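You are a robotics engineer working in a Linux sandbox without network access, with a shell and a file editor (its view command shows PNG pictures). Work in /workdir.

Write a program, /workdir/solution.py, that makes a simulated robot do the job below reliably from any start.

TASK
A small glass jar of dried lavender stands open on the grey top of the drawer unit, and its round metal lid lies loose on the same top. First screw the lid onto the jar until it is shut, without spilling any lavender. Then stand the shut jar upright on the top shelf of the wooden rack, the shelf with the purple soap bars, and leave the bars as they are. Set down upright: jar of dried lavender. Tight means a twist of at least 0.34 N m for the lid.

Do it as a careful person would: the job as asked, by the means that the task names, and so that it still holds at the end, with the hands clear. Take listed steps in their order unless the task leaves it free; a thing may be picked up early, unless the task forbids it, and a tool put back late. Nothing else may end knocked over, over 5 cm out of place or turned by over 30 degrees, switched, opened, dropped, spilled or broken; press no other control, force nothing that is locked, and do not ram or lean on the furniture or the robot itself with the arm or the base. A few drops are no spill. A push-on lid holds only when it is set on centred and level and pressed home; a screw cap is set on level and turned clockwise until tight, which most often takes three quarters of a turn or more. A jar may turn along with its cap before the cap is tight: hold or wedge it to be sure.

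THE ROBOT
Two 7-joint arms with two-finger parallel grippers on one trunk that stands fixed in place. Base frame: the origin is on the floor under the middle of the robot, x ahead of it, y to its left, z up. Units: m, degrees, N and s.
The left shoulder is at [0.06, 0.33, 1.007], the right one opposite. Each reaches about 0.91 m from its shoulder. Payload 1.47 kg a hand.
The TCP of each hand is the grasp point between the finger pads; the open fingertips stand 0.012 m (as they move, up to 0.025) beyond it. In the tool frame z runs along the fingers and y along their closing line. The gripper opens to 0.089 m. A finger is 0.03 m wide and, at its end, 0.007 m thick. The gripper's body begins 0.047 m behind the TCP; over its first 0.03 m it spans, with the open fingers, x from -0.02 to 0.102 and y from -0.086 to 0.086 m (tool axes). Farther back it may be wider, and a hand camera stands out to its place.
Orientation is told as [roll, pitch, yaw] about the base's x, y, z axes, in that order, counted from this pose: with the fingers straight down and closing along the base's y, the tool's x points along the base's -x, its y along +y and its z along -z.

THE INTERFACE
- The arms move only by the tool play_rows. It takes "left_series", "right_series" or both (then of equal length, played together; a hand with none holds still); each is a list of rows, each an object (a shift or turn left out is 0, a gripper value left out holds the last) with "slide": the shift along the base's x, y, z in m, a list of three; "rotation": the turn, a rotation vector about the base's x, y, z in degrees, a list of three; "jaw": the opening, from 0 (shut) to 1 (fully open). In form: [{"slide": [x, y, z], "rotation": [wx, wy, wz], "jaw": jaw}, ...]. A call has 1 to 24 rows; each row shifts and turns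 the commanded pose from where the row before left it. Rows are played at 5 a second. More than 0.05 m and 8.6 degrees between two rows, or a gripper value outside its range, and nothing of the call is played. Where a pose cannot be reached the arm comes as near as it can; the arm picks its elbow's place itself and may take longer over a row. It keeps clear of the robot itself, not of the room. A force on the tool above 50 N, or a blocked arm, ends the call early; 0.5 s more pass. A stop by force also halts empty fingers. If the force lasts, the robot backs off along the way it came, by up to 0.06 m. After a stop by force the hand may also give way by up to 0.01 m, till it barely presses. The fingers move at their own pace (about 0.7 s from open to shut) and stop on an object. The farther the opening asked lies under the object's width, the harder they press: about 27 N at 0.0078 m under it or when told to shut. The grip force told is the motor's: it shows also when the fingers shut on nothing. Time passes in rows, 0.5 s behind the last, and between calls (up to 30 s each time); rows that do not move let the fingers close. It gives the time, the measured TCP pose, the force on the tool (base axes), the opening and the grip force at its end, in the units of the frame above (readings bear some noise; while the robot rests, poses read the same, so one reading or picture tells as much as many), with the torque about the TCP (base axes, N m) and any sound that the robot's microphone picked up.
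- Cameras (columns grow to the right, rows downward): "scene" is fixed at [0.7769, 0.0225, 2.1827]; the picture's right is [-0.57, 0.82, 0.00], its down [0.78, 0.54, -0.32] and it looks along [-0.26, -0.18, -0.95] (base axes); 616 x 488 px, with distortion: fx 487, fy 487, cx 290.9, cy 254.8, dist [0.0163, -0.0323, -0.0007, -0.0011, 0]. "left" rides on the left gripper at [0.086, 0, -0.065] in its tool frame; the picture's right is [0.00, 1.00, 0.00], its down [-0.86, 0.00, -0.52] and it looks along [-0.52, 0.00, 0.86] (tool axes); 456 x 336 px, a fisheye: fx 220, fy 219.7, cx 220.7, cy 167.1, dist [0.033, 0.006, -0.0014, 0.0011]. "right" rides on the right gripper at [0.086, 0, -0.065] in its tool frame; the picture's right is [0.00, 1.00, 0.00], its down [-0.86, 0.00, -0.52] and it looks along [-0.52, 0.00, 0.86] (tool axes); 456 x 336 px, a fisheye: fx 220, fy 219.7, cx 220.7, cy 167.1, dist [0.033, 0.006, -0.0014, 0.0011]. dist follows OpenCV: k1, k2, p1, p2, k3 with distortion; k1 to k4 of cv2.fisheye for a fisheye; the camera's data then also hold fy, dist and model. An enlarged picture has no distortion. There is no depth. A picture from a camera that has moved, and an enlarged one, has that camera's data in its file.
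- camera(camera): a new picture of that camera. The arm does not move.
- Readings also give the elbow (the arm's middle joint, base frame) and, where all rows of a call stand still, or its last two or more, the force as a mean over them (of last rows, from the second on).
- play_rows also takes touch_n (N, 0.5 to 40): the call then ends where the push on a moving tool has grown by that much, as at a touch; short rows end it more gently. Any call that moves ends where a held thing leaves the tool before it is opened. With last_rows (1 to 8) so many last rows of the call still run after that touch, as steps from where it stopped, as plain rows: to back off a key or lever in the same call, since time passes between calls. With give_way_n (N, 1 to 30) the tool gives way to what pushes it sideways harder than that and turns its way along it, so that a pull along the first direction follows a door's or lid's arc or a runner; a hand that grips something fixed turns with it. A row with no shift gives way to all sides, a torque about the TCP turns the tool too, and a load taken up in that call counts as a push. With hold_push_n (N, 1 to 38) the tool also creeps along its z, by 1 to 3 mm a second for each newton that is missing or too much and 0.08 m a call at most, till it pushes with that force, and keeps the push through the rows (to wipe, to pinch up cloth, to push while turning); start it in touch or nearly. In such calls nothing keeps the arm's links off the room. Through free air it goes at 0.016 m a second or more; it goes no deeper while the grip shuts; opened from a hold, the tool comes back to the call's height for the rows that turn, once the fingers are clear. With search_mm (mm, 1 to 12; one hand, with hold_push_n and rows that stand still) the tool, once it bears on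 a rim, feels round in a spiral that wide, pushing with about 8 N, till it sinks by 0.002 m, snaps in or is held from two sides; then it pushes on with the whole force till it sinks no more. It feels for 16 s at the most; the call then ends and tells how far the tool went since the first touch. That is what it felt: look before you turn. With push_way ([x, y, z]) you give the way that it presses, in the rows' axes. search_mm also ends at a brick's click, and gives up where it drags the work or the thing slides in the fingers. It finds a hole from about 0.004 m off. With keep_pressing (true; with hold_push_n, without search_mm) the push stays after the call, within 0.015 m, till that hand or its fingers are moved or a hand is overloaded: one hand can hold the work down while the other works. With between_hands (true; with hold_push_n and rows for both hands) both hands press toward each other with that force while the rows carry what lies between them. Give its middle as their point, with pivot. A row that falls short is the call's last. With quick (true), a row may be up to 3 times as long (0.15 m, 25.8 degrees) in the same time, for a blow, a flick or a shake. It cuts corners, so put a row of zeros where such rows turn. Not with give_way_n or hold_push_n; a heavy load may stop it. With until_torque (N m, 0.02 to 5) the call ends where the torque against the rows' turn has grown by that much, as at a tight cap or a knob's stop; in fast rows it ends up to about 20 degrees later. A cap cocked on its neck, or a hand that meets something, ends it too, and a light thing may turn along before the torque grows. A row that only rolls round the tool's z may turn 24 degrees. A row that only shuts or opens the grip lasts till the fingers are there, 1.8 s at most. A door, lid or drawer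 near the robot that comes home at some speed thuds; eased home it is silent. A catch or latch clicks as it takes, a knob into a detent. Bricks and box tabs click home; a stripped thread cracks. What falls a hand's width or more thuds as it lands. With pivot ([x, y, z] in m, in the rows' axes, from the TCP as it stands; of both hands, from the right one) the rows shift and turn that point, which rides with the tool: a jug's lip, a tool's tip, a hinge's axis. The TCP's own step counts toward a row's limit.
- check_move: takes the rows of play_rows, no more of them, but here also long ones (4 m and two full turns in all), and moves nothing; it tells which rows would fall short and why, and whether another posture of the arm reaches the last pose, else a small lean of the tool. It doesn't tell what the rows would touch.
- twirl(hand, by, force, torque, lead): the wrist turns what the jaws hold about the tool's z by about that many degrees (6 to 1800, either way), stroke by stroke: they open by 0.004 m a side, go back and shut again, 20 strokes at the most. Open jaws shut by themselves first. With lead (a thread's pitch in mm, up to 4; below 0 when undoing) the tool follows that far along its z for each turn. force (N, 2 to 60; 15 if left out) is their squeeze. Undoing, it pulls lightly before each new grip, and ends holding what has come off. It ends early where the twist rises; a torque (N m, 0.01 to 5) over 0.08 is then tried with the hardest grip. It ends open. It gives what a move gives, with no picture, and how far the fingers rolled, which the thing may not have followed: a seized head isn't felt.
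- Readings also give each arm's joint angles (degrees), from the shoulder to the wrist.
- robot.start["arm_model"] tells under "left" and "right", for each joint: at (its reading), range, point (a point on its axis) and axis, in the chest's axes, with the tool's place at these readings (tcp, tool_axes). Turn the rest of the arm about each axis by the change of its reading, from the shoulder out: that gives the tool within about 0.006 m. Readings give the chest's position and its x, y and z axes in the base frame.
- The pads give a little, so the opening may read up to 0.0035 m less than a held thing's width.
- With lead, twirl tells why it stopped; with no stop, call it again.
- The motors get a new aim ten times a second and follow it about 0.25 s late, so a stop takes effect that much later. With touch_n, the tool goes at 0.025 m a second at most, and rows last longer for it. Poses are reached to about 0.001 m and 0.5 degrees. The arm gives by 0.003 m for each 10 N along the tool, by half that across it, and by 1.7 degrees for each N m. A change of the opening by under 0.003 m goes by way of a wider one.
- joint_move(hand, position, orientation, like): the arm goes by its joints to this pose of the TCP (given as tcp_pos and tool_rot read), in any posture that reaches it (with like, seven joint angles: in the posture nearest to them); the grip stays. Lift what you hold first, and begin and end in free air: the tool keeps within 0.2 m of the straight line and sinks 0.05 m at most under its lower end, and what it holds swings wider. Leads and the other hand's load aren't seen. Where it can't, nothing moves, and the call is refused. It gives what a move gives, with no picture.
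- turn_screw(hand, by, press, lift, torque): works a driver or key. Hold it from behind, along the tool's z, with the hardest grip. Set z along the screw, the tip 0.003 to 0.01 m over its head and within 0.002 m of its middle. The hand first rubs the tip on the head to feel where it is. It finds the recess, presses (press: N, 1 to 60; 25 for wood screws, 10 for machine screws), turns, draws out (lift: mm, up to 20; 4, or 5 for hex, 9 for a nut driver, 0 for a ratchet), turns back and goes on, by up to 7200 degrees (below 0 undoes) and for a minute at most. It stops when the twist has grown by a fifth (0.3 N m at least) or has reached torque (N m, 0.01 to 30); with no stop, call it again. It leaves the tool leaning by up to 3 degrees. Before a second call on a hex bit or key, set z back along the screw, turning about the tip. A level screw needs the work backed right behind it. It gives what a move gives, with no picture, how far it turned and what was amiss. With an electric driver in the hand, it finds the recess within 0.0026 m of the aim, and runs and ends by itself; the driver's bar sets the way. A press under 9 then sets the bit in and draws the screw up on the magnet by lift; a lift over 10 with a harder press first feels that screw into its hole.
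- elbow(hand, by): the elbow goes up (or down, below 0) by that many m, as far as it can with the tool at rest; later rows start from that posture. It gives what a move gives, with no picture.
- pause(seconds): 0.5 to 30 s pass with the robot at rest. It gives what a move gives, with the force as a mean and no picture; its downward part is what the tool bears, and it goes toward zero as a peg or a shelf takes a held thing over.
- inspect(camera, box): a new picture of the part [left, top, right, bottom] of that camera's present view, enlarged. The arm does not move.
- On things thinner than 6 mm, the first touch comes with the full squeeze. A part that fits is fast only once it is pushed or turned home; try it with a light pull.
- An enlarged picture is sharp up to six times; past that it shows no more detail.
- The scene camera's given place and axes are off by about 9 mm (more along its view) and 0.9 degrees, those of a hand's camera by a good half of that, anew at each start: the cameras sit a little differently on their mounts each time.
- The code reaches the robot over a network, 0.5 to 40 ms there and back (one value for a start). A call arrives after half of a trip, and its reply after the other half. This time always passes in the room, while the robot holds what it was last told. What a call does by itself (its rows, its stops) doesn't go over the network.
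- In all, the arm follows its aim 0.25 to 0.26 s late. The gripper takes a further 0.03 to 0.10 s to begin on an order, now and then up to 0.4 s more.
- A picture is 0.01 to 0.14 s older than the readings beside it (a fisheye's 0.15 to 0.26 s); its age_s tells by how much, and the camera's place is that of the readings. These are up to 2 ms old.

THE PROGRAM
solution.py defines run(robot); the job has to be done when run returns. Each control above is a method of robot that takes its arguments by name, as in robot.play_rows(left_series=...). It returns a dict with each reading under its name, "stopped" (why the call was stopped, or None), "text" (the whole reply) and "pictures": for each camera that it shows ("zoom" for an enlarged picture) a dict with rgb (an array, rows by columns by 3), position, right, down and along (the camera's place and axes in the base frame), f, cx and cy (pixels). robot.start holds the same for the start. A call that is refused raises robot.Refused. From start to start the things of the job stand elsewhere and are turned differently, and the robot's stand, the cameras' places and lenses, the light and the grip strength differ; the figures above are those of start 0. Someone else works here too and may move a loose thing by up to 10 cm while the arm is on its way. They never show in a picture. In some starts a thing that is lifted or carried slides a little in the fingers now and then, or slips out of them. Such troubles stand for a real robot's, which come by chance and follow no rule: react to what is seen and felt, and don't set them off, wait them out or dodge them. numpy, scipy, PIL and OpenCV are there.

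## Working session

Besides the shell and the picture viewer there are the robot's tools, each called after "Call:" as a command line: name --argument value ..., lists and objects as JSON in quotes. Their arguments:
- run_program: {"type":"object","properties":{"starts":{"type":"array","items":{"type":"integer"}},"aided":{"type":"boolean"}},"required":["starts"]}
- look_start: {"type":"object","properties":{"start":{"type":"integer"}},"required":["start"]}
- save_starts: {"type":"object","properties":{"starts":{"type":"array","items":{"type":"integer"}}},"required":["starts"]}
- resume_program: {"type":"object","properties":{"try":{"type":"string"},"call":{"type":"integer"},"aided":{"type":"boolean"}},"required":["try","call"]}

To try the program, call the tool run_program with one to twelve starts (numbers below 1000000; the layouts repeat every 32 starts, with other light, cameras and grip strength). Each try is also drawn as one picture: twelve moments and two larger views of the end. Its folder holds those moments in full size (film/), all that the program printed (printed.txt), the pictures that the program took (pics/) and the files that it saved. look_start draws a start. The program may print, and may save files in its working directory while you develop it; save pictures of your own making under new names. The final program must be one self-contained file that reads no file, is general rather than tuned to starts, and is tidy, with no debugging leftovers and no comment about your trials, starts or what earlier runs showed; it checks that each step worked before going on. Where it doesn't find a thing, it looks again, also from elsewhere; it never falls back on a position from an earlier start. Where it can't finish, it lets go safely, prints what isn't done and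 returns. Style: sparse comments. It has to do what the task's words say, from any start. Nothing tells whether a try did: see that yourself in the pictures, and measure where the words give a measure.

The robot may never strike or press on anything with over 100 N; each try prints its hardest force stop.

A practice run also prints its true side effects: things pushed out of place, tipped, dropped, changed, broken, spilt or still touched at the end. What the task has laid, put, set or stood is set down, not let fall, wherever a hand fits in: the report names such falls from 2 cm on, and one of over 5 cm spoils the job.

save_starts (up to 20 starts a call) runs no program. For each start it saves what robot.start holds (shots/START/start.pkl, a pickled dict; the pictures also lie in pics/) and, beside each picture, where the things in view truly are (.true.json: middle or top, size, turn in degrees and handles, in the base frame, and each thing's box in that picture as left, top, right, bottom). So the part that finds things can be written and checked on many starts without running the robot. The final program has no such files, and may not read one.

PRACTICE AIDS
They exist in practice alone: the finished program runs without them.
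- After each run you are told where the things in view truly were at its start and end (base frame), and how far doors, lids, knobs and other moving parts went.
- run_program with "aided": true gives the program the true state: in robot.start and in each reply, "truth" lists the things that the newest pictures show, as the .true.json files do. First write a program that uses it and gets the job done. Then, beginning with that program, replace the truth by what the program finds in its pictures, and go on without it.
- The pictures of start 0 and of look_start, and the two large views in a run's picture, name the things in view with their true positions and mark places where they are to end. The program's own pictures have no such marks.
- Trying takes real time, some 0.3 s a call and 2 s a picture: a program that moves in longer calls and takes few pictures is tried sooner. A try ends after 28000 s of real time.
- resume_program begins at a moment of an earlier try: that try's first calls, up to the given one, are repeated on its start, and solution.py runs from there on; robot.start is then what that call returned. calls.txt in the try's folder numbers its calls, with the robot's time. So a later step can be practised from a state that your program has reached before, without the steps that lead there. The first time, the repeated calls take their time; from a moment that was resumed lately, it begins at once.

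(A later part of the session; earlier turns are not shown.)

View /workdir/dev/last_zooms.png

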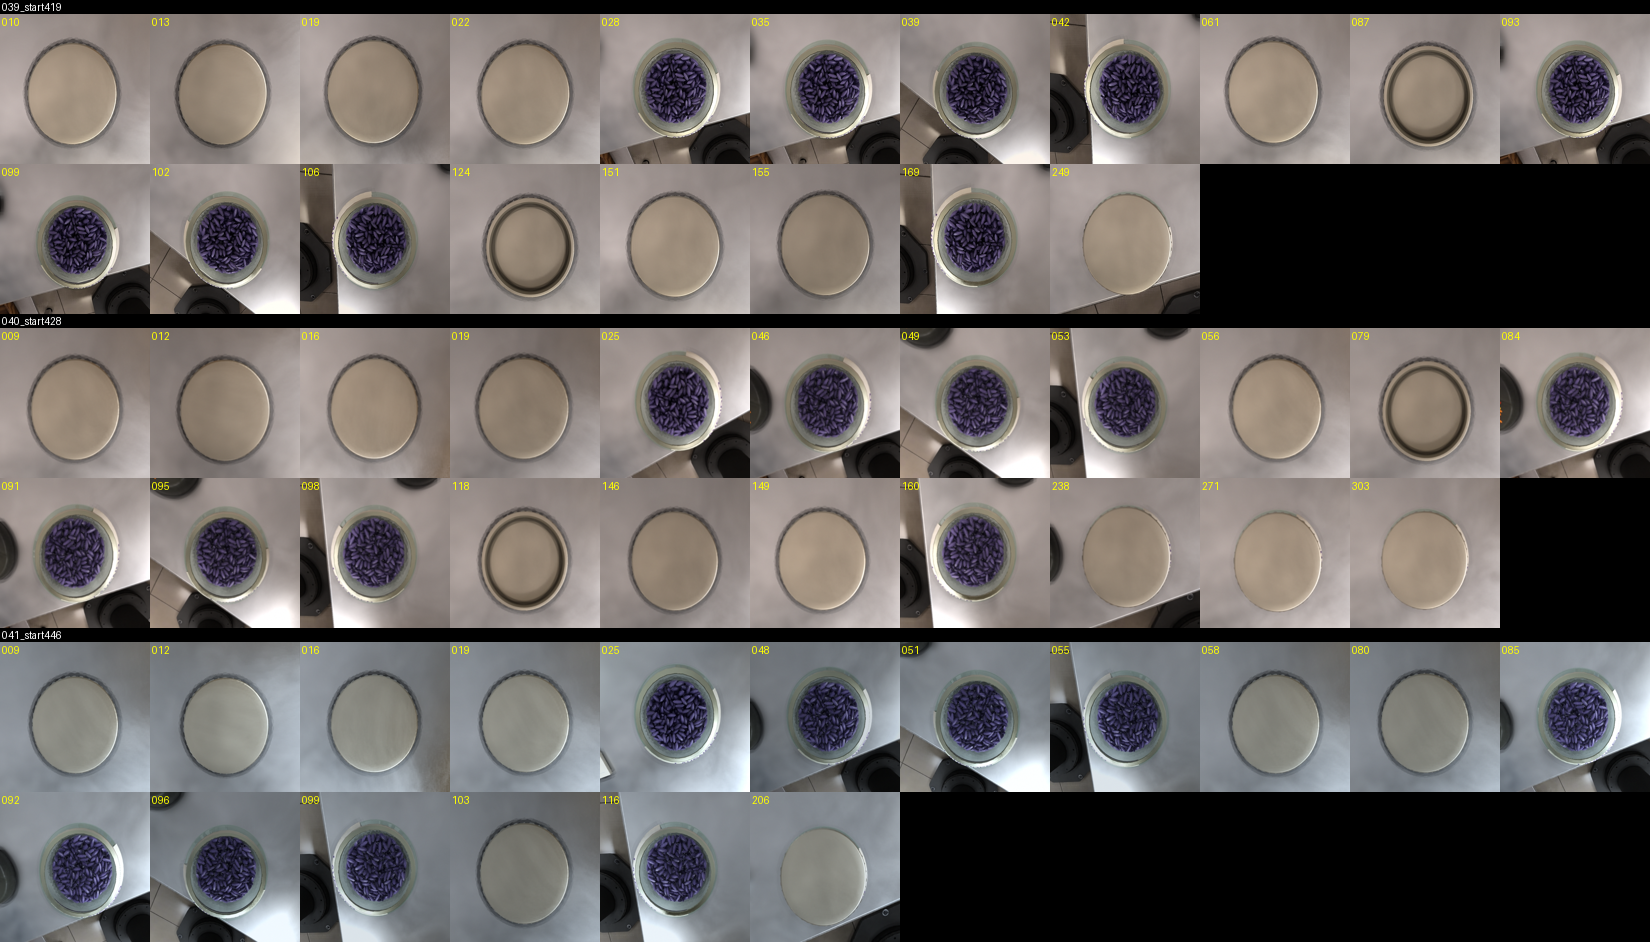

